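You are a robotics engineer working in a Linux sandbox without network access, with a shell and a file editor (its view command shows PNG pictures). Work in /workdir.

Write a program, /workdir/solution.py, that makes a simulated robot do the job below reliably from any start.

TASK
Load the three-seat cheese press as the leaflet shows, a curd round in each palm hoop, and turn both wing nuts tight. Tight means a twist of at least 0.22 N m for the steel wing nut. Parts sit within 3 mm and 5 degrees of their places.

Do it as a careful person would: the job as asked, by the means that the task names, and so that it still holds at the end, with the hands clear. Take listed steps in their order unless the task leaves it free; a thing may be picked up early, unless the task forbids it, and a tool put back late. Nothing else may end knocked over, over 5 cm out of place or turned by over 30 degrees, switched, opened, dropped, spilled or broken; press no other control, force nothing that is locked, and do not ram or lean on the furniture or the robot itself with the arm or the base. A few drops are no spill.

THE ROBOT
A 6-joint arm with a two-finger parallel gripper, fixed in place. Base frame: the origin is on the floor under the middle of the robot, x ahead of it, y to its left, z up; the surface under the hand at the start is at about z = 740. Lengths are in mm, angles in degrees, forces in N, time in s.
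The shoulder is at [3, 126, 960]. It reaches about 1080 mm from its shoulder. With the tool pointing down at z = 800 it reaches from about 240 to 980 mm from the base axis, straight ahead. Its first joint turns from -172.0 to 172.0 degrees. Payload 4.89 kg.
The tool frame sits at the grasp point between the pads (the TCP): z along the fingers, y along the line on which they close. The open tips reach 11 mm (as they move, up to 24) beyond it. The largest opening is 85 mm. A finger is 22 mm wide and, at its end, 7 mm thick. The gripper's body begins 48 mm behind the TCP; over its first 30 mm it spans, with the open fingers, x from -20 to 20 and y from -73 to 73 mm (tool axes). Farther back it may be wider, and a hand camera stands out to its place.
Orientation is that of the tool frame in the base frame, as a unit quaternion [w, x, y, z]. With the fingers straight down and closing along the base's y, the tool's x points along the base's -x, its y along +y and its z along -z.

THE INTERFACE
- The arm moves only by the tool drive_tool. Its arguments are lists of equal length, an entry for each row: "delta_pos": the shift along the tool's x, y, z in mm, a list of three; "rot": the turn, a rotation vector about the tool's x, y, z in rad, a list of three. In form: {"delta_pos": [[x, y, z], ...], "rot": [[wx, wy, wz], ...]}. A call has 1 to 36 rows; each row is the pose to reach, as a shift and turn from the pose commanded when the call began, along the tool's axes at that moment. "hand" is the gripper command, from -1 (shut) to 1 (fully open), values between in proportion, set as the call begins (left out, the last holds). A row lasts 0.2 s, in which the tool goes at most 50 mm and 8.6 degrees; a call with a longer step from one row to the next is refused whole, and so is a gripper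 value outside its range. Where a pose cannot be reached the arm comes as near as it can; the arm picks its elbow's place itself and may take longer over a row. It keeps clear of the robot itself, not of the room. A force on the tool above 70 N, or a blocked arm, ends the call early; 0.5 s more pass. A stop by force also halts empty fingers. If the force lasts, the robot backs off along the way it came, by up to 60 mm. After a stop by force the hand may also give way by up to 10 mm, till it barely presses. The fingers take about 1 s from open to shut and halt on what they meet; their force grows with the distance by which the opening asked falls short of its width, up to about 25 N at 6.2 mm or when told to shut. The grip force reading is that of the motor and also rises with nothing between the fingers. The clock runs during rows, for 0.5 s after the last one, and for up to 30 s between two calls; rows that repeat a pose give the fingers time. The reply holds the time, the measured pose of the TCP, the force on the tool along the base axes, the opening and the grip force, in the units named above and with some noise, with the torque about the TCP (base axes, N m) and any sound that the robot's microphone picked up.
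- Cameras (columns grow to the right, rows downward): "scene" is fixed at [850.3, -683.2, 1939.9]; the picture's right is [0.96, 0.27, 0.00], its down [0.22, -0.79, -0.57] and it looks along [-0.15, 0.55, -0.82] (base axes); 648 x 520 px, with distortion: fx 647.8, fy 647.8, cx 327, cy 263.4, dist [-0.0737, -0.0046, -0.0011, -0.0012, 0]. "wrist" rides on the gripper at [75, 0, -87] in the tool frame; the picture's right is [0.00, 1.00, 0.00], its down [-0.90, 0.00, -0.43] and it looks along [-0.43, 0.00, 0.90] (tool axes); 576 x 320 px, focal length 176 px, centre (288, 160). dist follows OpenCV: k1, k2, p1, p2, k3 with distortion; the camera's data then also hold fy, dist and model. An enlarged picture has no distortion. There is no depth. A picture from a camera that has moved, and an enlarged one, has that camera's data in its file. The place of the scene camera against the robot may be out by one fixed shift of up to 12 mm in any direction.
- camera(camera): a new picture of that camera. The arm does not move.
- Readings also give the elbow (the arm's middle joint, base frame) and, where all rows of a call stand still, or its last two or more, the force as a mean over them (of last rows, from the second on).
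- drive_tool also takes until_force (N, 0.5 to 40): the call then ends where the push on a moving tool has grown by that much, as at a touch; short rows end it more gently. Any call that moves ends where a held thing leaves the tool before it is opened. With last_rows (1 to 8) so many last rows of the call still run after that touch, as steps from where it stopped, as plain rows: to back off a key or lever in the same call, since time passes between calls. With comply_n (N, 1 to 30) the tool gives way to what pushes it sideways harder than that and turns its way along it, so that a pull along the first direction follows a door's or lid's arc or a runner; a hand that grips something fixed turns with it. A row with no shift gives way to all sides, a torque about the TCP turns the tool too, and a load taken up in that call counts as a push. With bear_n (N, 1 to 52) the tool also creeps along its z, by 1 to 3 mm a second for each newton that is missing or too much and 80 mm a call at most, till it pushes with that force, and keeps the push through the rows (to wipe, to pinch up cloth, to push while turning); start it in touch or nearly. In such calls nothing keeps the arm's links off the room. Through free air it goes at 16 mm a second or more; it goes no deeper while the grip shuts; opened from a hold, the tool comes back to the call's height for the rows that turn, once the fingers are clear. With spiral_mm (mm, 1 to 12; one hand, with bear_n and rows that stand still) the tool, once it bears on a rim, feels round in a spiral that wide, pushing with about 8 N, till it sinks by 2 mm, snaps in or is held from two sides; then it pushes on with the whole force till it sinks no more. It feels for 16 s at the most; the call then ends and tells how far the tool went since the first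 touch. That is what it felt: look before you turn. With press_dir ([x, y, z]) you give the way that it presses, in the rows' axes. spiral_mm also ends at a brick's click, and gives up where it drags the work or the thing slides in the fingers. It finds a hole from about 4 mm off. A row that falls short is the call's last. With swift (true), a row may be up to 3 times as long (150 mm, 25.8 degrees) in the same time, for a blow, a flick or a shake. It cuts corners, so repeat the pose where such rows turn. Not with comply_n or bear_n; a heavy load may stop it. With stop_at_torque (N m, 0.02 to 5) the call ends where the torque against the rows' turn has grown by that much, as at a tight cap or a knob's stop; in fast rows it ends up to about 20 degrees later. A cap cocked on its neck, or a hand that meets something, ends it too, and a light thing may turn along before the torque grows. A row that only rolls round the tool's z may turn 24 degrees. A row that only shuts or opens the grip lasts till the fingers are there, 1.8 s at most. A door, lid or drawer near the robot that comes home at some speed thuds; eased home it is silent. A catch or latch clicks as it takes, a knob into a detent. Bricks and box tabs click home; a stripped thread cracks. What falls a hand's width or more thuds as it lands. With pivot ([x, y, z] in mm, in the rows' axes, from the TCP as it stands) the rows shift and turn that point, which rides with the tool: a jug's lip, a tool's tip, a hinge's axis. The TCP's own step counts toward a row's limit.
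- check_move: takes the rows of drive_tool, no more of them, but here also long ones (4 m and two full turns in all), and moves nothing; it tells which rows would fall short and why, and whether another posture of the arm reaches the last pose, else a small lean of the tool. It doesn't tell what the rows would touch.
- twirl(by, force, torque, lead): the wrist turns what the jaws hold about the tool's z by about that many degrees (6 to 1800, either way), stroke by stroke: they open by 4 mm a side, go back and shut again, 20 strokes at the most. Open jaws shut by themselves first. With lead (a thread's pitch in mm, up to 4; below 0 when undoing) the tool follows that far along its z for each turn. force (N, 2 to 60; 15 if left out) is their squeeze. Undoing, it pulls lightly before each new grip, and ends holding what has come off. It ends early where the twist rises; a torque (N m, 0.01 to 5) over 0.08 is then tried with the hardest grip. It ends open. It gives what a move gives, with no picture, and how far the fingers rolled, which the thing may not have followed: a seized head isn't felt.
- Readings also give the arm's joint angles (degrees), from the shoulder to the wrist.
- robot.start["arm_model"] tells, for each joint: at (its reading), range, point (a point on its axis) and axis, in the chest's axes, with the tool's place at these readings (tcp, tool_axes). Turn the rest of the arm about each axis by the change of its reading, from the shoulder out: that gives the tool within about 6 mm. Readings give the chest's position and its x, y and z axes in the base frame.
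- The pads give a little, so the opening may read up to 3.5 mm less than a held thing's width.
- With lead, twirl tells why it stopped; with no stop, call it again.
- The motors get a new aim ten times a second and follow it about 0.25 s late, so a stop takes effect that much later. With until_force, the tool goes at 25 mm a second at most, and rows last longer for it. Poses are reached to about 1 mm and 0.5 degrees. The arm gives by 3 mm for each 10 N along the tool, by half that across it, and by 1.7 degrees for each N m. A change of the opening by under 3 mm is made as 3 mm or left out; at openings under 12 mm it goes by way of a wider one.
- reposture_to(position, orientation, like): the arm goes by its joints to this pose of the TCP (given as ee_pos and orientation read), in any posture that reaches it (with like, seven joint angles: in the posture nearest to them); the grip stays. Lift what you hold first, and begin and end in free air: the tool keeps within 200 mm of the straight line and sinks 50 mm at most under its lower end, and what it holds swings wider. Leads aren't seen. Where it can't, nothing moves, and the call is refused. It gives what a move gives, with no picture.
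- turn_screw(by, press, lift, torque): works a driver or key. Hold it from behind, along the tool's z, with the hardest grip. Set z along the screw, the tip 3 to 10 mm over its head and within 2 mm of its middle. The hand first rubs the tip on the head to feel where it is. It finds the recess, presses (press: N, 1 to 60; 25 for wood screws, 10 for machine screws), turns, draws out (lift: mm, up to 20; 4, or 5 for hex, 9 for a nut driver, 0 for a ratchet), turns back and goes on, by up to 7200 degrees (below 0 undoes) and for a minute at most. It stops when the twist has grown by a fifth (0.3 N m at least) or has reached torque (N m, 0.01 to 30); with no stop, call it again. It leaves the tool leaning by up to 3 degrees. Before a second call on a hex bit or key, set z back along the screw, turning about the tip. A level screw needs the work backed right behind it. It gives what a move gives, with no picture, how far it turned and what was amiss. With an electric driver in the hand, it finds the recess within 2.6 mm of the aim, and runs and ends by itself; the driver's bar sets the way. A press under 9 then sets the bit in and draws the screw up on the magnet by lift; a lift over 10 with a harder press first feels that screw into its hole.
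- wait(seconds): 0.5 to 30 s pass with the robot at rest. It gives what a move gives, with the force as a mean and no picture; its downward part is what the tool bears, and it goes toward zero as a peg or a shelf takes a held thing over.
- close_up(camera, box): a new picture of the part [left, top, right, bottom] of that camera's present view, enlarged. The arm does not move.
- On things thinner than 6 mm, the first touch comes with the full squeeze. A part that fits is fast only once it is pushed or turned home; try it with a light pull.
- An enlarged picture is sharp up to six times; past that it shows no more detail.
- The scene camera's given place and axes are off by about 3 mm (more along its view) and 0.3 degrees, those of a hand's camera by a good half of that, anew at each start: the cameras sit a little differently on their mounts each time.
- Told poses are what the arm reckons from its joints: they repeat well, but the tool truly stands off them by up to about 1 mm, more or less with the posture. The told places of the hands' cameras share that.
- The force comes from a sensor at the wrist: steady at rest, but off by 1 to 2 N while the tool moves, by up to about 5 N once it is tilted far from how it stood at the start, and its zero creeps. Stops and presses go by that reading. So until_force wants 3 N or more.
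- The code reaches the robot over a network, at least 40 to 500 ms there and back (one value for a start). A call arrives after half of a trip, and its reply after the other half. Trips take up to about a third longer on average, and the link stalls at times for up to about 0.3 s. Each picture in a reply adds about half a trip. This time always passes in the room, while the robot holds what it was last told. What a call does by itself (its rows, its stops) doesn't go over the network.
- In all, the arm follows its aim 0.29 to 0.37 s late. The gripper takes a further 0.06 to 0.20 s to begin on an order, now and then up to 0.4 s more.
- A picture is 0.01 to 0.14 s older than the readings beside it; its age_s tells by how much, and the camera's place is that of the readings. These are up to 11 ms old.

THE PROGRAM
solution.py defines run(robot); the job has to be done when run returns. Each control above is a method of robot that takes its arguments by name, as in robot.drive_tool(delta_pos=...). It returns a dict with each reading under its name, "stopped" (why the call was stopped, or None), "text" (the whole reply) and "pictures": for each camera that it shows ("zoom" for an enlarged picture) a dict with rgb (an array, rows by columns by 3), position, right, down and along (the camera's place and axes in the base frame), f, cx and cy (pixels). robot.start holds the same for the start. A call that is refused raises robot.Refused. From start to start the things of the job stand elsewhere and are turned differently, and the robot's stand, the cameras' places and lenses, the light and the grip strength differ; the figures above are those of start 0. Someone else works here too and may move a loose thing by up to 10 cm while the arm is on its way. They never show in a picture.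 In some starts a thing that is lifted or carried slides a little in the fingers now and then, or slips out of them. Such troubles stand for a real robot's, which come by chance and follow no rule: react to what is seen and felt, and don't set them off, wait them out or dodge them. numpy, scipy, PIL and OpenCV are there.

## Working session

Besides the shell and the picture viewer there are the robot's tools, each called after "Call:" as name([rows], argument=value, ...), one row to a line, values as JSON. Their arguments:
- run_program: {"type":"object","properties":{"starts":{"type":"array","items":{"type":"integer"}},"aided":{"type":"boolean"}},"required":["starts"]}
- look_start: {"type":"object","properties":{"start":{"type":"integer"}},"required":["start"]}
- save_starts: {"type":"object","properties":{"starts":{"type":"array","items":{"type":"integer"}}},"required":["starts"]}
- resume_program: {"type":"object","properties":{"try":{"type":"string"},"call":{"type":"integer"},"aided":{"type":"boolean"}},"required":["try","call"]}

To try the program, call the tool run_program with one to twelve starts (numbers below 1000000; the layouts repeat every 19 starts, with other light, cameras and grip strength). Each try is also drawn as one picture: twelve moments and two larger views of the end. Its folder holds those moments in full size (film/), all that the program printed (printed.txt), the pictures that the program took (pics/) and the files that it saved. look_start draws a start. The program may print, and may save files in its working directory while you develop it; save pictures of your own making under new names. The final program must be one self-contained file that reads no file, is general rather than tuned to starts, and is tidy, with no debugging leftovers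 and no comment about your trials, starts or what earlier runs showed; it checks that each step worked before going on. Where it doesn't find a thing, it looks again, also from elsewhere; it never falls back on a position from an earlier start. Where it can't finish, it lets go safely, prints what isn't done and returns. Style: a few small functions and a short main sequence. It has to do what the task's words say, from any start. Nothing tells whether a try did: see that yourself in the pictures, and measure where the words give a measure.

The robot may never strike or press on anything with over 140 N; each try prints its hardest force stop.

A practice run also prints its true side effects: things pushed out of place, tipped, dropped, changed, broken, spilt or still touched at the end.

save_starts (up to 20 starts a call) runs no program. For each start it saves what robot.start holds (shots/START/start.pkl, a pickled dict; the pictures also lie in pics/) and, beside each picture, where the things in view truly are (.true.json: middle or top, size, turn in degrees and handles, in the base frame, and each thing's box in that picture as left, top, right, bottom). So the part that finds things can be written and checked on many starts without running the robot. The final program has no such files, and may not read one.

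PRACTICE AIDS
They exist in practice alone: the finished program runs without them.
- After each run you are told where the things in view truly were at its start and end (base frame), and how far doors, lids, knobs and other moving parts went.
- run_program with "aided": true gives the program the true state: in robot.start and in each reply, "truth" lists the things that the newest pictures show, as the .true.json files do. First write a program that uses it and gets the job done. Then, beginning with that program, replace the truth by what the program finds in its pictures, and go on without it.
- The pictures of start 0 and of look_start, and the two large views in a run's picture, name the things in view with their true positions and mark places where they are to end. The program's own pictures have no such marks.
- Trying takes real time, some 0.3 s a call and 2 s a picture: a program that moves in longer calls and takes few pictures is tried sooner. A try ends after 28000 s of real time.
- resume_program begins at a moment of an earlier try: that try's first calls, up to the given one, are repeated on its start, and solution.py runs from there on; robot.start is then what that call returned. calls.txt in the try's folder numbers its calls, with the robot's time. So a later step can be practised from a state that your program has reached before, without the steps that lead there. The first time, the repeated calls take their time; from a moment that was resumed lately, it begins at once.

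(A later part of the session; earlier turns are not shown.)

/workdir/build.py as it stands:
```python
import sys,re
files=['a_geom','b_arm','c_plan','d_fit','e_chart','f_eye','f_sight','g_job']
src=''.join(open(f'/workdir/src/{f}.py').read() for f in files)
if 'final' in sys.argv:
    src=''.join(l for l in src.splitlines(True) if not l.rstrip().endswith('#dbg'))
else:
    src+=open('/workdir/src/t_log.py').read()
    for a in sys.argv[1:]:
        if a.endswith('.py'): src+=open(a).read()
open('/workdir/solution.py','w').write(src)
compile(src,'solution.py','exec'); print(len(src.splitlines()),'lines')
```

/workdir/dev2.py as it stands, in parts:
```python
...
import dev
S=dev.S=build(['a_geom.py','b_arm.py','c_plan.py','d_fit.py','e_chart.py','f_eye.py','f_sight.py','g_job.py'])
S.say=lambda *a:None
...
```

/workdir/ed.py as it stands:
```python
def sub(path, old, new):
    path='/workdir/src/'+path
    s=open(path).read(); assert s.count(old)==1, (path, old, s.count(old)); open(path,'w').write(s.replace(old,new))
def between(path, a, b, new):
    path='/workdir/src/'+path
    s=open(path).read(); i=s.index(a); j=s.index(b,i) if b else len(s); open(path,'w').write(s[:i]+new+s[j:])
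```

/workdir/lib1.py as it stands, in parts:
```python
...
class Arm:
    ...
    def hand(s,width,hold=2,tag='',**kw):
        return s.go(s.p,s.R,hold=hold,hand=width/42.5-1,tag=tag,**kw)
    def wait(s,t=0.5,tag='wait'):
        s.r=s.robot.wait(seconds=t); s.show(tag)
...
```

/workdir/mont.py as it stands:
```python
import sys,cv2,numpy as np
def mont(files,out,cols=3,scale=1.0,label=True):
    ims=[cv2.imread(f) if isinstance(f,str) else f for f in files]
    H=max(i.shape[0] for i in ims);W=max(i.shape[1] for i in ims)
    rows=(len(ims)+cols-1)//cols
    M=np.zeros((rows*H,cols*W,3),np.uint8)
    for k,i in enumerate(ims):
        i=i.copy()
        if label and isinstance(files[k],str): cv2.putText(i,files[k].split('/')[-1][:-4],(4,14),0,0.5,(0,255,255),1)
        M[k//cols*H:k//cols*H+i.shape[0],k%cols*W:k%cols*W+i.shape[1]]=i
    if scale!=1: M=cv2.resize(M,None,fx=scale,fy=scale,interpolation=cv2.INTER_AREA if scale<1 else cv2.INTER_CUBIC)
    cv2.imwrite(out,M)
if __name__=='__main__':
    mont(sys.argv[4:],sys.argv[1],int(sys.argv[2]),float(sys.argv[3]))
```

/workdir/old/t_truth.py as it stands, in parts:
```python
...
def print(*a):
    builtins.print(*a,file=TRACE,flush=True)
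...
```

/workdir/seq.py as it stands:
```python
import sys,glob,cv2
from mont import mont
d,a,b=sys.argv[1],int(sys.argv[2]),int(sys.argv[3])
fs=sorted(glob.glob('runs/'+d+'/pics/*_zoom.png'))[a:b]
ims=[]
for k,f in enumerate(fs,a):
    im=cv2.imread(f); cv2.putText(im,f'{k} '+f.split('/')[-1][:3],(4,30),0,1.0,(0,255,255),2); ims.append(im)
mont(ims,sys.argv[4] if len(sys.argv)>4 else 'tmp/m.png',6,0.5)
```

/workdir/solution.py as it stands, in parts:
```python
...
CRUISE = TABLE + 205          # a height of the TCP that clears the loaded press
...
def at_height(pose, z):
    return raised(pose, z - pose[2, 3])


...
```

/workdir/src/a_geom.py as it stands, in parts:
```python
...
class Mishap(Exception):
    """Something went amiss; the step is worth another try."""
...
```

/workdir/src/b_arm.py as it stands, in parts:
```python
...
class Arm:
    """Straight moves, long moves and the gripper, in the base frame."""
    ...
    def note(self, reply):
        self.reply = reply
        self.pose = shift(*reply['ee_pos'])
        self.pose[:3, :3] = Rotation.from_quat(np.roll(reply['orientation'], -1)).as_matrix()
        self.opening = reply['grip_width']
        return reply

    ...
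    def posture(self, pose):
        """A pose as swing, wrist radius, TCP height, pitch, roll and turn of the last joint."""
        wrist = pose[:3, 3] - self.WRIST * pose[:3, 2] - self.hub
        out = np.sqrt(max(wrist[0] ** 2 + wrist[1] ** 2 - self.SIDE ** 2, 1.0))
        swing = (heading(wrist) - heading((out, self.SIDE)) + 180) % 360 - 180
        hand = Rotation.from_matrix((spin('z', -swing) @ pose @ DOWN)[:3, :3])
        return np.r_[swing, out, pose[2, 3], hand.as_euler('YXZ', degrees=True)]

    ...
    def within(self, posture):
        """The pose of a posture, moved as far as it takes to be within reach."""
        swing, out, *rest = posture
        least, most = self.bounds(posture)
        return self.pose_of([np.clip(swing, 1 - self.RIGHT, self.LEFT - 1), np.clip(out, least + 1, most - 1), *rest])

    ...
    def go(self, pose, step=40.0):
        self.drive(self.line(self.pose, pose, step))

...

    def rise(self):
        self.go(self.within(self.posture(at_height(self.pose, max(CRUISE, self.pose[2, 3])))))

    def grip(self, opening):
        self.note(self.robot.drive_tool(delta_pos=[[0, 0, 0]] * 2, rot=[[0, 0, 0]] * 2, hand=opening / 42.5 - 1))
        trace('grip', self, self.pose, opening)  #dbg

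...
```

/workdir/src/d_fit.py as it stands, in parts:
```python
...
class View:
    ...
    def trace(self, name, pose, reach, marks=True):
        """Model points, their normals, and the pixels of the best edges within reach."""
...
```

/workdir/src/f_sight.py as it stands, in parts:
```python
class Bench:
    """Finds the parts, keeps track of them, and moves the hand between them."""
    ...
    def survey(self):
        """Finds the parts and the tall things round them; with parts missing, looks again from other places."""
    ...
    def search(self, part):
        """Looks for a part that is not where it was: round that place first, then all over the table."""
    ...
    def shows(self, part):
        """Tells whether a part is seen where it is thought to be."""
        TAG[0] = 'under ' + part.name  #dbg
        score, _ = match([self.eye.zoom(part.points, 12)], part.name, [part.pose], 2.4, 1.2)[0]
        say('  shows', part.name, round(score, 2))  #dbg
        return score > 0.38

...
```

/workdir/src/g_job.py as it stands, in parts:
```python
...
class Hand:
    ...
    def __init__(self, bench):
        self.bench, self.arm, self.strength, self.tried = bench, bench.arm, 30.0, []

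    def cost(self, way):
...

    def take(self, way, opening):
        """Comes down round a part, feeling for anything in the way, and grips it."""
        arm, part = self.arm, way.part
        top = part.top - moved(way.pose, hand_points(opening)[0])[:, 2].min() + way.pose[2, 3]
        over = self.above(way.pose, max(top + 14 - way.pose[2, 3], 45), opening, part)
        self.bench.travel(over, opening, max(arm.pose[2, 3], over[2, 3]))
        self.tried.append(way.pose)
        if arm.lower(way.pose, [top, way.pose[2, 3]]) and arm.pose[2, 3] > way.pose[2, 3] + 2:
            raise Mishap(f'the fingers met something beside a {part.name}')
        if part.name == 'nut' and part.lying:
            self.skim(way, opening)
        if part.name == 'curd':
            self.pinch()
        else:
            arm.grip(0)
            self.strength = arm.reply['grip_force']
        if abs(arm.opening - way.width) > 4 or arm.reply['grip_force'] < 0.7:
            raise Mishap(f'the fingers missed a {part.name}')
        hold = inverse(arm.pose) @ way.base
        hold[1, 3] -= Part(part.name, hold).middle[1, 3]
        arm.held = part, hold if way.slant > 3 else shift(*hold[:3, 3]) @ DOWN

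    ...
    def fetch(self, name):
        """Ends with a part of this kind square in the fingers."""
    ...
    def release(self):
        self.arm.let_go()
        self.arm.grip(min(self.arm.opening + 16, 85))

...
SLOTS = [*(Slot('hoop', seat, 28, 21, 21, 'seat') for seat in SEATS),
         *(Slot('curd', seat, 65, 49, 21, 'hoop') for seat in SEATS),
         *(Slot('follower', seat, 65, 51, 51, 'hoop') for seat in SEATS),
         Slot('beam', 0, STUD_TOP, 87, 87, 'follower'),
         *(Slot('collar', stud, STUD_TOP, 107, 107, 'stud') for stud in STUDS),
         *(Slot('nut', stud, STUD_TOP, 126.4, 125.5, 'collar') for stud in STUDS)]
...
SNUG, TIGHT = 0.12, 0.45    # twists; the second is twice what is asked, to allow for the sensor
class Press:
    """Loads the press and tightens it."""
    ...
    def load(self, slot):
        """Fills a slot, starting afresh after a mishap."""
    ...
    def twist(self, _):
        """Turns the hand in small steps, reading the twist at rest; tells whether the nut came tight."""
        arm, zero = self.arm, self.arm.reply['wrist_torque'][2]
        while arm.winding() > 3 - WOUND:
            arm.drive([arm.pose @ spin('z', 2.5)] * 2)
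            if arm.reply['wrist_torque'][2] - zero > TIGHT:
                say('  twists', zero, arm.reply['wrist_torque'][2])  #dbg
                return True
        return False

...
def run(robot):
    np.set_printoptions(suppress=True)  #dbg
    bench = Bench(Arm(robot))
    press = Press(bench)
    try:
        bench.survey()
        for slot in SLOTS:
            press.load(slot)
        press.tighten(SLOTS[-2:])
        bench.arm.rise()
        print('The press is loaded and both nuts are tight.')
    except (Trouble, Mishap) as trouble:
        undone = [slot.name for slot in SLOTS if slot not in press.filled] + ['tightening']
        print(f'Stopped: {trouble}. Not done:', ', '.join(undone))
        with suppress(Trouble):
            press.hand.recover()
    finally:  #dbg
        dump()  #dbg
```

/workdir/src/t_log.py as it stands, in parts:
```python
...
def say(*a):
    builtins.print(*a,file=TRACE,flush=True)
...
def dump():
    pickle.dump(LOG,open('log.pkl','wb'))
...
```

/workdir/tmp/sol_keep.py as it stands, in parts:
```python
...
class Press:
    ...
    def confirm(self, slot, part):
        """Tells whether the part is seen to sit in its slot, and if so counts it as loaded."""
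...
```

View /workdir/tmp/m.png

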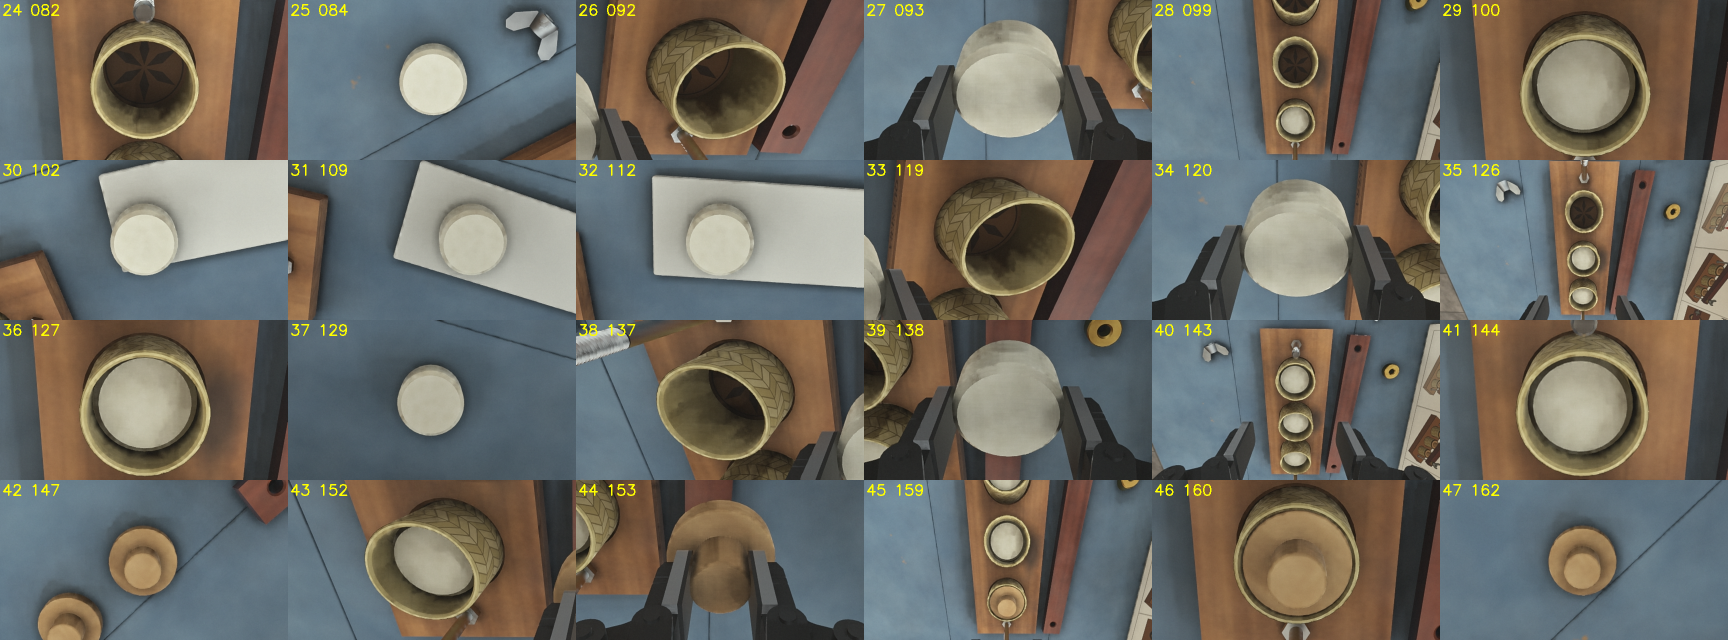

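View /workdir/tmp/m2.png

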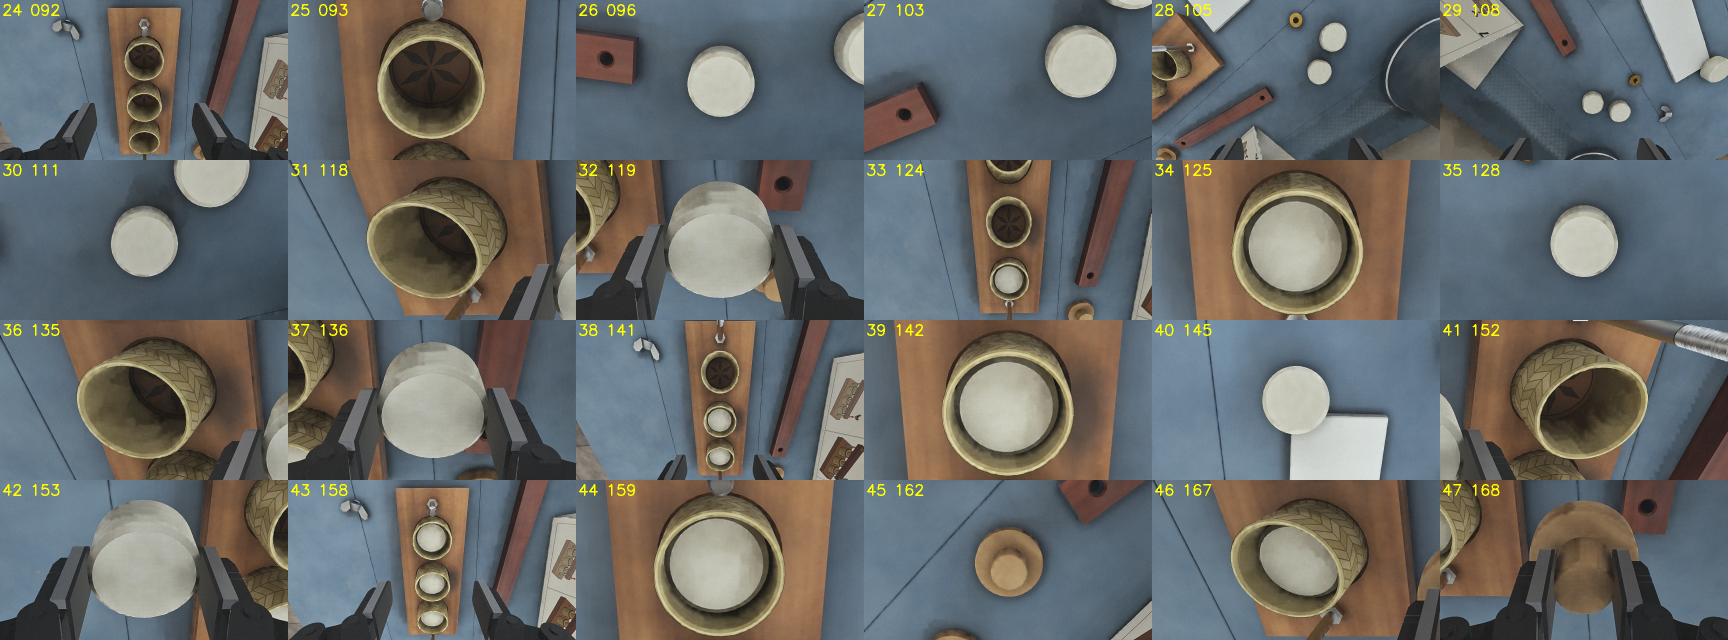

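```bash
cd /workdir && python - <<E
from ed import *
sub('g_job.py', """        self.bench, self.arm, self.strength, self.tried = bench, bench.arm, 30.0, []
""", """        self.bench, self.arm, self.strength, self.tried, self.doubted = bench, bench.arm, 30.0, [], False
""")
sub('g_job.py', """    def take(self, way, opening):
""", """    def confirm(self, part):
        \"\"\"Takes a last look at a part from just above; one that has been found afresh is not doubted again.\"\"\"
        self.doubted = not self.doubted and not self.bench.shows(part)
        if self.doubted:
            raise Mishap(f'a {part.name} is no longer where it was')

    def take(self, way, opening):
""")
sub('g_job.py', """        self.tried.append(way.pose)
""", """        self.confirm(part)
        self.tried.append(way.pose)
""")
E
cat > stage_dent.py <<E

def run(robot):
    np.set_printoptions(suppress=True)
    bench = Bench(Arm(robot)); press = Press(bench); arm, hand = bench.arm, press.hand
    try:
        bench.survey()
        hand.fetch('curd')
        print('pinch', arm.reply['grip_force'], arm.opening)
        arm.grip(0); arm.note(robot.wait(seconds=2))
        print('full', arm.reply['grip_force'], arm.opening)
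        hand.release(); arm.rise()
    except (Trouble, Mishap) as trouble:
        print('Stopped', trouble)
    finally:
        dump()
E
cat > stage_load.py <<E

def run(robot):
    np.set_printoptions(suppress=True)
    bench = Bench(Arm(robot)); press = Press(bench)
    try:
        bench.survey()
        for slot in SLOTS:
            press.load(slot)
        print('loaded')
    except (Trouble, Mishap) as trouble:
        print('Stopped', trouble)
    finally:
        dump()
E
python build.py stage_dent.py
```

```text
1607 lines
```

Call:
run_program(starts=[302], aided=true)

```text
start 302: the program ran to its end; ended at 82 s after 35 calls; force stops 0; side effects: none; picture: runs/044_start302/film.png
truly, at the start (base frame, mm): three-seat press bed middle [503.0, -201.0, 805.0], turned -96.0 degrees; plaited palm hoop middle [539.0, -413.0, 762.0], turned -97.0 degrees; fresh curd round middle [388.0, 128.0, 755.0], turned 97.0 degrees; beech follower middle [307.0, -341.0, 758.0], turned 59.0 degrees; plaited palm hoop middle [655.0, -537.0, 762.0], turned -93.0 degrees; fresh curd round middle [603.0, 0.0, 755.0], turned 91.0 degrees; beech follower middle [255.0, -468.0, 758.0], turned 167.0 degrees; plaited palm hoop middle [447.0, -549.0, 762.0], turned -29.0 degrees; fresh curd round middle [437.0, 291.0, 755.0], turned -136.0 degrees; beech follower middle [349.0, -195.0, 758.0], turned 17.0 degrees; dark press beam middle [653.0, -239.0, 750.0], turned 100.0 degrees; brass collar middle [603.0, 73.0, 746.0], turned 2.0 degrees; brass collar middle [618.0, 130.0, 746.0], turned 135.0 degrees; steel wing nut middle [694.0, 44.0, 747.0], turned -98.0 degrees; steel wing nut middle [654.0, 226.0, 747.0], turned -39.0 degrees;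 press leaflet middle [857.0, -274.0, 873.0], turned -81.0 degrees
truly, at the end (base frame, mm): three-seat press bed middle [503.0, -201.0, 805.0], turned -96.0 degrees; plaited palm hoop middle [539.0, -413.0, 762.0], turned -97.0 degrees; fresh curd round middle [388.0, 128.0, 755.0], turned 97.0 degrees; beech follower middle [307.0, -341.0, 758.0], turned 59.0 degrees; plaited palm hoop middle [655.0, -537.0, 762.0], turned -93.0 degrees; fresh curd round middle [603.0, 0.0, 755.0], turned 91.0 degrees; beech follower middle [255.0, -468.0, 758.0], turned 167.0 degrees; plaited palm hoop middle [447.0, -549.0, 762.0], turned -29.0 degrees; fresh curd round middle [437.0, 291.0, 755.0], turned -136.0 degrees; beech follower middle [349.0, -195.0, 758.0], turned 17.0 degrees; dark press beam middle [653.0, -239.0, 750.0], turned 100.0 degrees; brass collar middle [603.0, 73.0, 746.0], turned 2.0 degrees; brass collar middle [618.0, 130.0, 746.0], turned 135.0 degrees; steel wing nut middle [694.0, 44.0, 747.0], turned -98.0 degrees; steel wing nut middle [654.0, 226.0, 747.0], turned -39.0 degrees; white draining board middle [485.0, 100.0, 745.0], turned -90.0 degrees
pinch 5.0 48.8
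full 35.0 48.4
```

```bash
cd /workdir && python build.py stage_load.py
```

```text
1605 lines
```

Call:
run_program(starts=[300,305,303,307,308,311], aided=true)

```text
start 300: the program ran to its end; ended at 664 s after 296 calls; force stops 0; side effects: none; picture: runs/045_start300/film.png
truly, at the start (base frame, mm): three-seat press bed middle [558.0, 299.0, 805.0], turned -44.0 degrees; plaited palm hoop middle [701.0, -89.0, 762.0], turned 124.0 degrees; fresh curd round middle [355.0, 432.0, 765.0], turned 65.0 degrees; beech follower middle [773.0, 179.0, 758.0], turned -128.0 degrees; plaited palm hoop middle [567.0, 112.0, 762.0], turned 81.0 degrees; fresh curd round middle [348.0, 721.0, 755.0], turned -170.0 degrees; beech follower middle [827.0, 120.0, 758.0], turned -58.0 degrees; plaited palm hoop middle [631.0, 20.0, 762.0], turned 42.0 degrees; fresh curd round middle [431.0, 213.0, 755.0], turned 26.0 degrees; beech follower middle [965.0, 260.0, 758.0], turned 138.0 degrees; dark press beam middle [628.0, 363.0, 750.0], turned -46.0 degrees; brass collar middle [469.0, 646.0, 746.0], turned -15.0 degrees; brass collar middle [615.0, 480.0, 746.0], turned 18.0 degrees; steel wing nut middle [523.0, 527.0, 747.0], turned 69.0 degrees; steel wing nut middle [378.0, 278.0, 747.0], turned 65.0 degrees
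truly, at the end (base frame, mm): three-seat press bed middle [559.0, 299.0, 805.0], turned -44.0 degrees; plaited palm hoop middle [501.0, 354.0, 783.0], turned 110.0 degrees; beech follower middle [617.0, 244.0, 809.0], turned -173.0 degrees; plaited palm hoop middle [617.0, 244.0, 783.0], turned 37.0 degrees; beech follower middle [559.0, 299.0, 809.0], turned -102.0 degrees; plaited palm hoop middle [558.0, 299.0, 783.0], turned 14.0 degrees; beech follower middle [501.0, 354.0, 809.0], turned 79.0 degrees; dark press beam middle [559.0, 300.0, 837.0], turned -44.0 degrees; brass collar middle [465.0, 389.0, 853.0], turned -104.0 degrees; brass collar middle [652.0, 209.0, 853.0], turned -56.0 degrees; steel wing nut middle [465.0, 389.0, 878.0], turned -140.0 degrees; steel wing nut middle [652.0, 209.0, 877.0], turned -163.0 degrees; white draining board middle [294.0, 484.0, 745.0], turned -48.0 degrees; press leaflet middle [817.0, 515.0, 873.0], turned -37.0 degrees
loaded

start 305: the program ran to its end; ended at 754 s after 297 calls; force stops 0; side effects: none; picture: runs/045_start305/film.png
truly, at the start (base frame, mm): three-seat press bed middle [568.0, 294.0, 805.0], turned -49.0 degrees; plaited palm hoop middle [688.0, 51.0, 762.0], turned -93.0 degrees; fresh curd round middle [428.0, 668.0, 755.0], turned -20.0 degrees; beech follower middle [909.0, -88.0, 758.0], turned 126.0 degrees; plaited palm hoop middle [956.0, 100.0, 762.0], turned 16.0 degrees; fresh curd round middle [243.0, 544.0, 761.0], turned -54.0 degrees; beech follower middle [785.0, 267.0, 758.0], turned 53.0 degrees; plaited palm hoop middle [615.0, -23.0, 762.0], turned 13.0 degrees; fresh curd round middle [525.0, 606.0, 755.0], turned -17.0 degrees; beech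 follower middle [870.0, 220.0, 758.0], turned -159.0 degrees; dark press beam middle [651.0, 430.0, 750.0], turned 127.0 degrees; brass collar middle [407.0, 591.0, 746.0], turned 177.0 degrees; brass collar middle [167.0, 409.0, 746.0], turned -120.0 degrees; steel wing nut middle [306.0, 665.0, 747.0], turned 103.0 degrees; steel wing nut middle [391.0, 300.0, 747.0], turned 18.0 degrees
truly, at the end (base frame, mm): three-seat press bed middle [568.0, 294.0, 805.0], turned -49.0 degrees; plaited palm hoop middle [620.0, 233.0, 783.0], turned -142.0 degrees; beech follower middle [515.0, 353.0, 809.0], turned -89.0 degrees; plaited palm hoop middle [516.0, 354.0, 783.0], turned -35.0 degrees; beech follower middle [620.0, 233.0, 809.0], turned 4.0 degrees; plaited palm hoop middle [568.0, 293.0, 783.0], turned -21.0 degrees; beech follower middle [567.0, 293.0, 809.0], turned 155.0 degrees; dark press beam middle [567.0, 294.0, 837.0], turned 131.0 degrees; brass collar middle [653.0, 195.0, 853.0], turned 85.0 degrees; brass collar middle [482.0, 391.0, 853.0], turned 131.0 degrees; steel wing nut middle [483.0, 392.0, 878.0], turned -141.0 degrees; steel wing nut middle [653.0, 196.0, 877.0], turned -164.0 degrees; white draining board middle [351.0, 480.0, 745.0], turned -48.0 degrees; press leaflet middle [882.0, 453.0, 873.0], turned -39.0 degrees
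Trying again: a curd is no longer where it was
loaded

start 303: the program ran to its end; ended at 661 s after 297 calls; force stops 0; side effects: none; picture: runs/045_start303/film.png
truly, at the start (base frame, mm): three-seat press bed middle [250.0, 437.0, 805.0], turned 19.0 degrees; plaited palm hoop middle [348.0, 697.0, 762.0], turned -14.0 degrees; fresh curd round middle [-6.0, 324.0, 755.0], turned -152.0 degrees; beech follower middle [520.0, 517.0, 758.0], turned -1.0 degrees; plaited palm hoop middle [598.0, 650.0, 762.0], turned 2.0 degrees; fresh curd round middle [2.0, 579.0, 755.0], turned 119.0 degrees; beech follower middle [498.0, 642.0, 758.0], turned 124.0 degrees; plaited palm hoop middle [564.0, 343.0, 762.0], turned -142.0 degrees; fresh curd round middle [-228.0, 671.0, 755.0], turned -99.0 degrees; beech follower middle [614.0, 524.0, 758.0], turned 169.0 degrees; dark press beam middle [224.0, 602.0, 750.0], turned 1.0 degrees; brass collar middle [-244.0, 473.0, 746.0], turned -102.0 degrees; brass collar middle [57.0, 695.0, 746.0], turned -117.0 degrees; steel wing nut middle [-96.0, 296.0, 747.0], turned -22.0 degrees; steel wing nut middle [-109.0, 617.0, 747.0], turned 12.0 degrees; white draining board middle [-100.0, 485.0, 745.0], turned 0.0 degrees
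truly, at the end (base frame, mm): three-seat press bed middle [250.0, 436.0, 805.0], turned 19.0 degrees; plaited palm hoop middle [174.0, 410.0, 783.0], turned -55.0 degrees; beech follower middle [175.0, 409.0, 809.0], turned -11.0 degrees; plaited palm hoop middle [325.0, 461.0, 783.0], turned -8.0 degrees; beech follower middle [250.0, 435.0, 809.0], turned 98.0 degrees; plaited palm hoop middle [250.0, 435.0, 783.0], turned -137.0 degrees; beech follower middle [325.0, 462.0, 809.0], turned 158.0 degrees; dark press beam middle [250.0, 435.0, 837.0], turned 19.0 degrees; brass collar middle [373.0, 478.0, 853.0], turned -114.0 degrees; brass collar middle [128.0, 393.0, 853.0], turned -172.0 degrees; steel wing nut middle [372.0, 478.0, 877.0], turned 53.0 degrees; steel wing nut middle [127.0, 393.0, 878.0], turned 71.0 degrees; press leaflet middle [149.0, 852.0, 873.0], turned 0.0 degrees
loaded

start 307: the program ran to its end; ended at 632 s after 287 calls; force stops 0; side effects: none; picture: runs/045_start307/film.png
truly, at the start (base frame, mm): three-seat press bed middle [597.0, 182.0, 805.0], turned -45.0 degrees; plaited palm hoop middle [511.0, 47.0, 762.0], turned -97.0 degrees; fresh curd round middle [481.0, 422.0, 755.0], turned 82.0 degrees; beech follower middle [844.0, 54.0, 758.0], turned -160.0 degrees; plaited palm hoop middle [925.0, -6.0, 762.0], turned 131.0 degrees; fresh curd round middle [359.0, 234.0, 755.0], turned -174.0 degrees; beech follower middle [806.0, -123.0, 758.0], turned 30.0 degrees; plaited palm hoop middle [1013.0, -111.0, 762.0], turned 149.0 degrees; fresh curd round middle [391.0, 333.0, 765.0], turned 165.0 degrees; beech follower middle [618.0, -23.0, 758.0], turned -161.0 degrees; dark press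 beam middle [697.0, 242.0, 750.0], turned -41.0 degrees; brass collar middle [404.0, 185.0, 746.0], turned 49.0 degrees; brass collar middle [748.0, 280.0, 746.0], turned 153.0 degrees; steel wing nut middle [400.0, 511.0, 747.0], turned 102.0 degrees; steel wing nut middle [211.0, 367.0, 747.0], turned 3.0 degrees
truly, at the end (base frame, mm): three-seat press bed middle [597.0, 182.0, 805.0], turned -45.0 degrees; plaited palm hoop middle [654.0, 125.0, 783.0], turned -141.0 degrees; beech follower middle [597.0, 181.0, 809.0], turned 170.0 degrees; plaited palm hoop middle [597.0, 182.0, 783.0], turned 99.0 degrees; beech follower middle [540.0, 238.0, 809.0], turned 16.0 degrees; plaited palm hoop middle [540.0, 238.0, 783.0], turned 101.0 degrees; beech follower middle [654.0, 125.0, 809.0], turned 169.0 degrees; dark press beam middle [596.0, 182.0, 837.0], turned -45.0 degrees; brass collar middle [504.0, 274.0, 853.0], turned -176.0 degrees; brass collar middle [689.0, 90.0, 853.0], turned 92.0 degrees; steel wing nut middle [689.0, 90.0, 877.0], turned -174.0 degrees; steel wing nut middle [505.0, 274.0, 878.0], turned -153.0 degrees; white draining board middle [394.0, 368.0, 745.0], turned -43.0 degrees; press leaflet middle [907.0, 330.0, 873.0], turned -40.0 degrees
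loaded

start 308: the program ran to its end; ended at 677 s after 291 calls; force stops 0; side effects: none; picture: runs/045_start308/film.png
truly, at the start (base frame, mm): three-seat press bed middle [502.0, 292.0, 805.0], turned -46.0 degrees; plaited palm hoop middle [830.0, 208.0, 762.0], turned -114.0 degrees; fresh curd round middle [340.0, 438.0, 761.0], turned -2.0 degrees; beech follower middle [681.0, -55.0, 758.0], turned 120.0 degrees; plaited palm hoop middle [959.0, 121.0, 762.0], turned -18.0 degrees; fresh curd round middle [141.0, 614.0, 755.0], turned 162.0 degrees; beech follower middle [675.0, 157.0, 758.0], turned -28.0 degrees; plaited palm hoop middle [480.0, 69.0, 762.0], turned 105.0 degrees; fresh curd round middle [384.0, 237.0, 755.0], turned 162.0 degrees; beech follower middle [621.0, 66.0, 758.0], turned 166.0 degrees; dark press beam middle [578.0, 397.0, 750.0], turned -50.0 degrees; brass collar middle [277.0, 613.0, 746.0], turned 158.0 degrees; brass collar middle [252.0, 670.0, 746.0], turned 158.0 degrees; steel wing nut middle [365.0, 534.0, 747.0], turned -47.0 degrees; steel wing nut middle [343.0, 669.0, 747.0], turned 172.0 degrees
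truly, at the end (base frame, mm): three-seat press bed middle [500.0, 290.0, 805.0], turned -45.0 degrees; plaited palm hoop middle [500.0, 289.0, 783.0], turned -160.0 degrees; beech follower middle [443.0, 348.0, 809.0], turned 90.0 degrees; plaited palm hoop middle [443.0, 347.0, 783.0], turned -64.0 degrees; beech follower middle [557.0, 234.0, 809.0], turned -72.0 degrees; plaited palm hoop middle [556.0, 233.0, 783.0], turned 61.0 degrees; beech follower middle [500.0, 290.0, 809.0], turned 136.0 degrees; dark press beam middle [501.0, 290.0, 837.0], turned -45.0 degrees; brass collar middle [592.0, 198.0, 853.0], turned 52.0 degrees; brass collar middle [409.0, 382.0, 853.0], turned 53.0 degrees; steel wing nut middle [592.0, 197.0, 877.0], turned -164.0 degrees; steel wing nut middle [408.0, 382.0, 878.0], turned 43.0 degrees; white draining board middle [264.0, 447.0, 745.0], turned -50.0 degrees; press leaflet middle [736.0, 549.0, 873.0], turned -40.0 degrees
loaded

start 311: the program ran to its end; ended at 716 s after 336 calls; force stops 0; side effects: none; picture: runs/045_start311/film.png
truly, at the start (base frame, mm): three-seat press bed middle [514.0, -328.0, 805.0], turned -89.0 degrees; plaited palm hoop middle [325.0, -369.0, 762.0], turned 128.0 degrees; fresh curd round middle [493.0, -30.0, 765.0], turned -149.0 degrees; beech follower middle [361.0, -699.0, 758.0], turned 66.0 degrees; plaited palm hoop middle [636.0, -592.0, 762.0], turned 151.0 degrees; fresh curd round middle [691.0, -95.0, 755.0], turned -6.0 degrees; beech follower middle [565.0, -832.0, 758.0], turned -178.0 degrees; plaited palm hoop middle [532.0, -604.0, 762.0], turned 146.0 degrees; fresh curd round middle [293.0, -42.0, 755.0], turned -94.0 degrees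; beech follower middle [583.0, -746.0, 758.0], turned -137.0 degrees; dark press beam middle [660.0, -363.0, 750.0], turned -82.0 degrees; brass collar middle [407.0, -340.0, 746.0], turned 80.0 degrees; brass collar middle [360.0, -94.0, 746.0], turned 161.0 degrees; steel wing nut middle [357.0, -28.0, 747.0], turned -82.0 degrees; steel wing nut middle [608.0, -16.0, 747.0], turned 135.0 degrees
truly, at the end (base frame, mm): three-seat press bed middle [513.0, -328.0, 805.0], turned -89.0 degrees; plaited palm hoop middle [515.0, -409.0, 783.0], turned 99.0 degrees; beech follower middle [516.0, -410.0, 809.0], turned 52.0 degrees; plaited palm hoop middle [510.0, -248.0, 783.0], turned 117.0 degrees; beech follower middle [511.0, -249.0, 809.0], turned 153.0 degrees; plaited palm hoop middle [513.0, -328.0, 783.0], turned 118.0 degrees; beech follower middle [513.0, -328.0, 809.0], turned -166.0 degrees; dark press beam middle [513.0, -329.0, 837.0], turned -88.0 degrees; brass collar middle [517.0, -459.0, 853.0], turned 52.0 degrees; brass collar middle [509.0, -198.0, 853.0], turned 118.0 degrees; steel wing nut middle [510.0, -198.0, 878.0], turned 151.0 degrees; steel wing nut middle [516.0, -458.0, 878.0], turned -47.0 degrees; white draining board middle [493.0, -45.0, 745.0], turned -101.0 degrees; press leaflet middle [829.0, -370.0, 873.0], turned -91.0 degrees
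Trying again: a part has slipped
loaded
```

```bash
cd /workdir && python - <<E
import glob,re,collections
sc=collections.defaultdict(list)
for f in sorted(glob.glob('runs/045_*/trace.txt')):
    L=[l.rstrip() for l in open(f) if not l.startswith('    ') and 'travel cost' not in l]
    for i,l in enumerate(L):
        if l.startswith('  shows') and L[i-1].startswith('  grasp'):
            _,n,s=l.split(); sc[n].append(float(s))
        if 'search' in l or 'MISHAP' in l or (l.startswith('  look') and float(re.search(r'moved ([\d.]+)',l).group(1))>8):
            print(f[9:17],l[:130])
for n,v in sc.items(): print(n,len(v),sorted(v)[:8],max(v))
E
```

```text
start305   MISHAP a curd is no longer where it was
start305   look curd 0.13 [451.1 651.2 756. ] tilt 39 moved 28.7 ERR [-10.5  12.8  12.7] ttilt 0 dyaw
start305   search curd [427. 667. 740.]
start311   MISHAP a part has slipped
hoop 23 [0.62, 0.65, 0.68, 0.71, 0.71, 0.71, 0.72, 0.72] 0.78
curd 21 [0.02, 0.61, 0.62, 0.62, 0.63, 0.68, 0.69, 0.7] 0.89
follower 21 [0.7, 0.8, 0.8, 0.8, 0.81, 0.82, 0.82, 0.83] 0.94
beam 7 [0.59, 0.59, 0.61, 0.62, 0.63, 0.64, 0.64] 0.64
collar 12 [0.67, 0.71, 0.75, 0.76, 0.77, 0.77, 0.78, 0.81] 0.87
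nut 31 [0.41, 0.45, 0.49, 0.51, 0.57, 0.58, 0.62, 0.64] 0.84
```

```bash
cd /workdir && grep 'found board' runs/045_start311/trace.txt runs/042_start102/trace.txt; grep -l . shots/7/pics/*.true.json | head -2; python - <<E
import json,glob
for f in glob.glob('shots/7/pics/*.true.json')+glob.glob('shots/26/pics/*.true.json')+glob.glob('shots/45/pics/*.true.json'):
    d=json.load(open(f))
    for t in (d if isinstance(d,list) else d.get('things',[])):
        if 'board' in str(t.get('name')): print(f,t)
E
grep -v '^    \|travel cost\|found' runs/045_start311/trace.txt | grep -n -B6 -A14 'MISHAP' | cut -c1-140; python seq.py 043_start303 68 92
```

```text
runs/045_start311/trace.txt:  found board 0.83 [494.  -46.5 740. ] 0
runs/042_start102/trace.txt:  found board 0.81 [494.5 -45.7 740. ] 0
shots/7/pics/000_scene.true.json
shots/7/pics/000_wrist.true.json
shots/45/pics/000_wrist.true.json {'name': 'white draining board', 'centre': [493.0, -45.0, 745.0], 'size': [210.0, 80.0, 10.0], 'yaw': -101.0, 'tilt': 0, 'foot_top_z': [740.0, 750.0], 'box': [302, 125, 388, 168]}
shots/45/pics/000_scene.true.json {'name': 'white draining board', 'centre': [493.0, -45.0, 745.0], 'size': [210.0, 80.0, 10.0], 'yaw': -101.0, 'tilt': 0, 'foot_top_z': [740.0, 750.0], 'box': [149, 205, 226, 260]}
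49-  shows curd 0.62
50-  aside [383.  78. 740.] tilt 0 merit 0
51-  grasp curd [384.  77. 779.] merit 9.8 room 38 slant 0 roll -5 opening 66
52-  look curd 0.82 [383.5  77.7 740. ] tilt 0 moved 0.4 ERR [0.5 0.7 0. ] ttilt 0 dyaw 
53-  grasp curd [384.  78. 779.] merit 10.0 room 39 slant 0 roll -5 opening 66
54-  shows curd 0.82
55:  MISHAP a part has slipped
56-  aside [383.  78. 740.] tilt 0 merit 0
57-  grasp curd [384.  77. 778.] merit 9.8 room 37 slant 0 roll 10 opening 66
58-  look curd 0.83 [383.9  77.2 738.4] tilt 0 moved 0.3 ERR [ 0.9  0.2 -1.6] ttilt 0 dyaw 
59-  grasp curd [384.  77. 778.] merit 9.9 room 37 slant 0 roll 10 opening 66
60-  shows curd 0.83
61-  shows hoop 0.68
62-  held curd 0.87 [-0.2 -0.2 -1.2] 0.4 ERR [ 0.1 -0.4 -0.6] ttilt 1 dyaw 
63-  placed curd high -0.2
64-  bed 0.87 [-0.1 -0.1] 0.0 ERR [ 0.1 -0.9  0. ] ttilt 0 dyaw 0
65-  seated face 0.95 [-1.   2.1] 0.0 free [-1.   2.2  0.4] 0.1 ERR [ 0.3 -0.8  0. ] ttilt 0 dyaw 
66-  grasp follower [ 362. -700.  783.] merit 8.3 room 55 slant 0 roll 2 opening 42
67-  look follower 0.88 [ 361.2 -699.2  740. ] tilt 0 moved 0.7 ERR [ 0.2 -0.2  0. ] ttilt 0 dyaw 
68-  grasp follower [ 361. -699.  783.] merit 10.0 room 55 slant 0 roll 2 opening 42
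69-  shows follower 0.8
```

View /workdir/tmp/m.png

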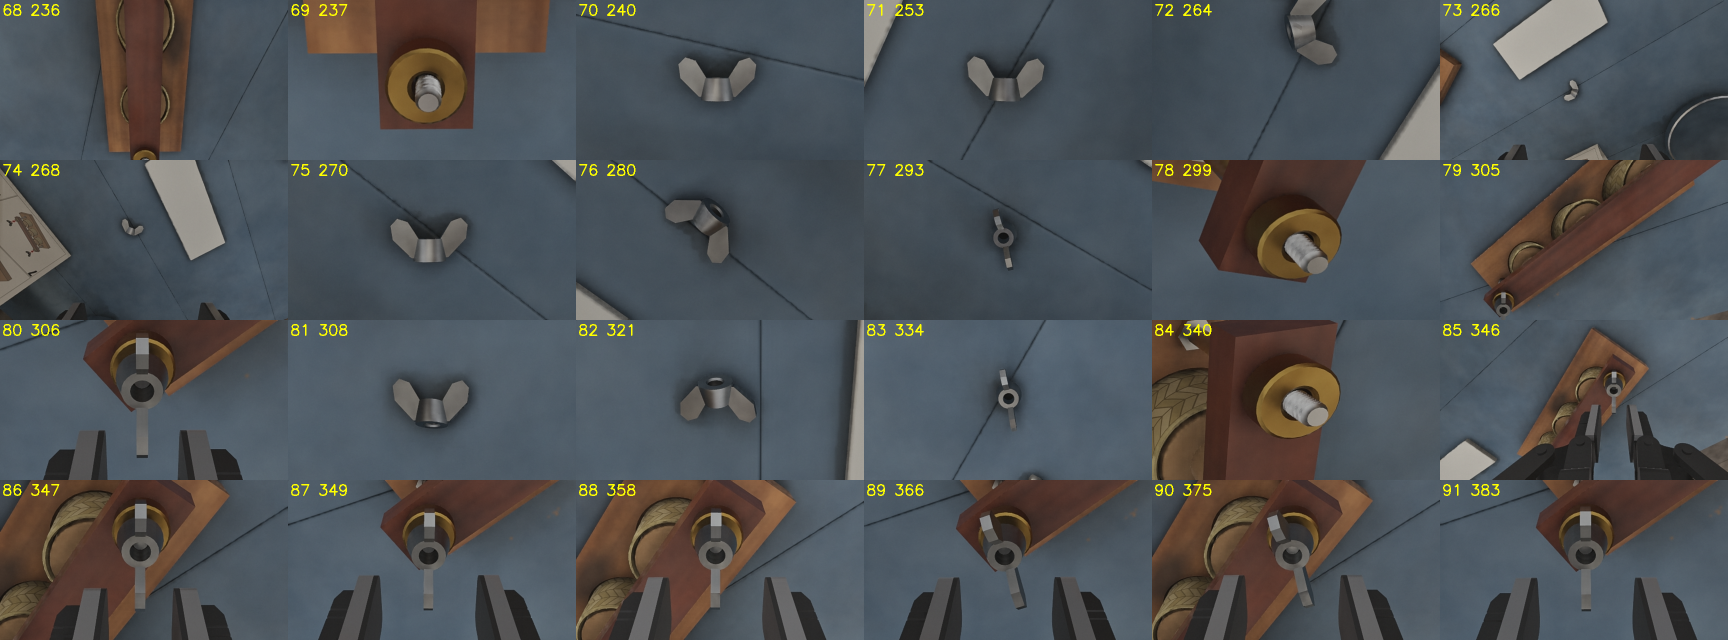

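```bash
cd /workdir && python - <<E
from ed import *
sub('b_arm.py', """    def rise(self):
        self.go(self.within(self.posture(at_height(self.pose, max(CRUISE, self.pose[2, 3])))))""",
"""    def rise(self, height=CRUISE):
        self.go(self.within(self.posture(at_height(self.pose, max(height, self.pose[2, 3])))))""")
sub('g_job.py', """            if arm.reply['wrist_torque'][2] - zero > TIGHT:
                say('  twists', zero, arm.reply['wrist_torque'][2])  #dbg
""", """            twist = arm.reply['wrist_torque'][2] - zero
            if twist > TIGHT:
                print(f'A nut is tight at {twist:.2f} N m.')
""")
sub('g_job.py', """        bench.arm.rise()
        print('The press""", """        bench.arm.rise(CRUISE + 120)
        print('The press""")
E
python build.py final && awk 'length>120' solution.py | wc -l && cp solution.py old/final_v13.py && cp -r src old/src_v13 && diff old/final_v12.py solution.py
```

```text
1534 lines
0
234,235c234,235
<     def rise(self):
<         self.go(self.within(self.posture(at_height(self.pose, max(CRUISE, self.pose[2, 3])))))
---
>     def rise(self, height=CRUISE):
>         self.go(self.within(self.posture(at_height(self.pose, max(height, self.pose[2, 3])))))
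1129c1129
<         self.bench, self.arm, self.strength, self.tried = bench, bench.arm, 30.0, []
---
>         self.bench, self.arm, self.strength, self.tried, self.doubted = bench, bench.arm, 30.0, [], False
1185a1186,1191
>     def confirm(self, part):
>         """Takes a last look at a part from just above; one that has been found afresh is not doubted again."""
>         self.doubted = not self.doubted and not self.bench.shows(part)
>         if self.doubted:
>             raise Mishap(f'a {part.name} is no longer where it was')
> 
1191a1198
>         self.confirm(part)
1469c1476,1478
<             if arm.reply['wrist_torque'][2] - zero > TIGHT:
---
>             twist = arm.reply['wrist_torque'][2] - zero
>             if twist > TIGHT:
>                 print(f'A nut is tight at {twist:.2f} N m.')
1519c1528
<         bench.arm.rise()
---
>         bench.arm.rise(CRUISE + 120)
```

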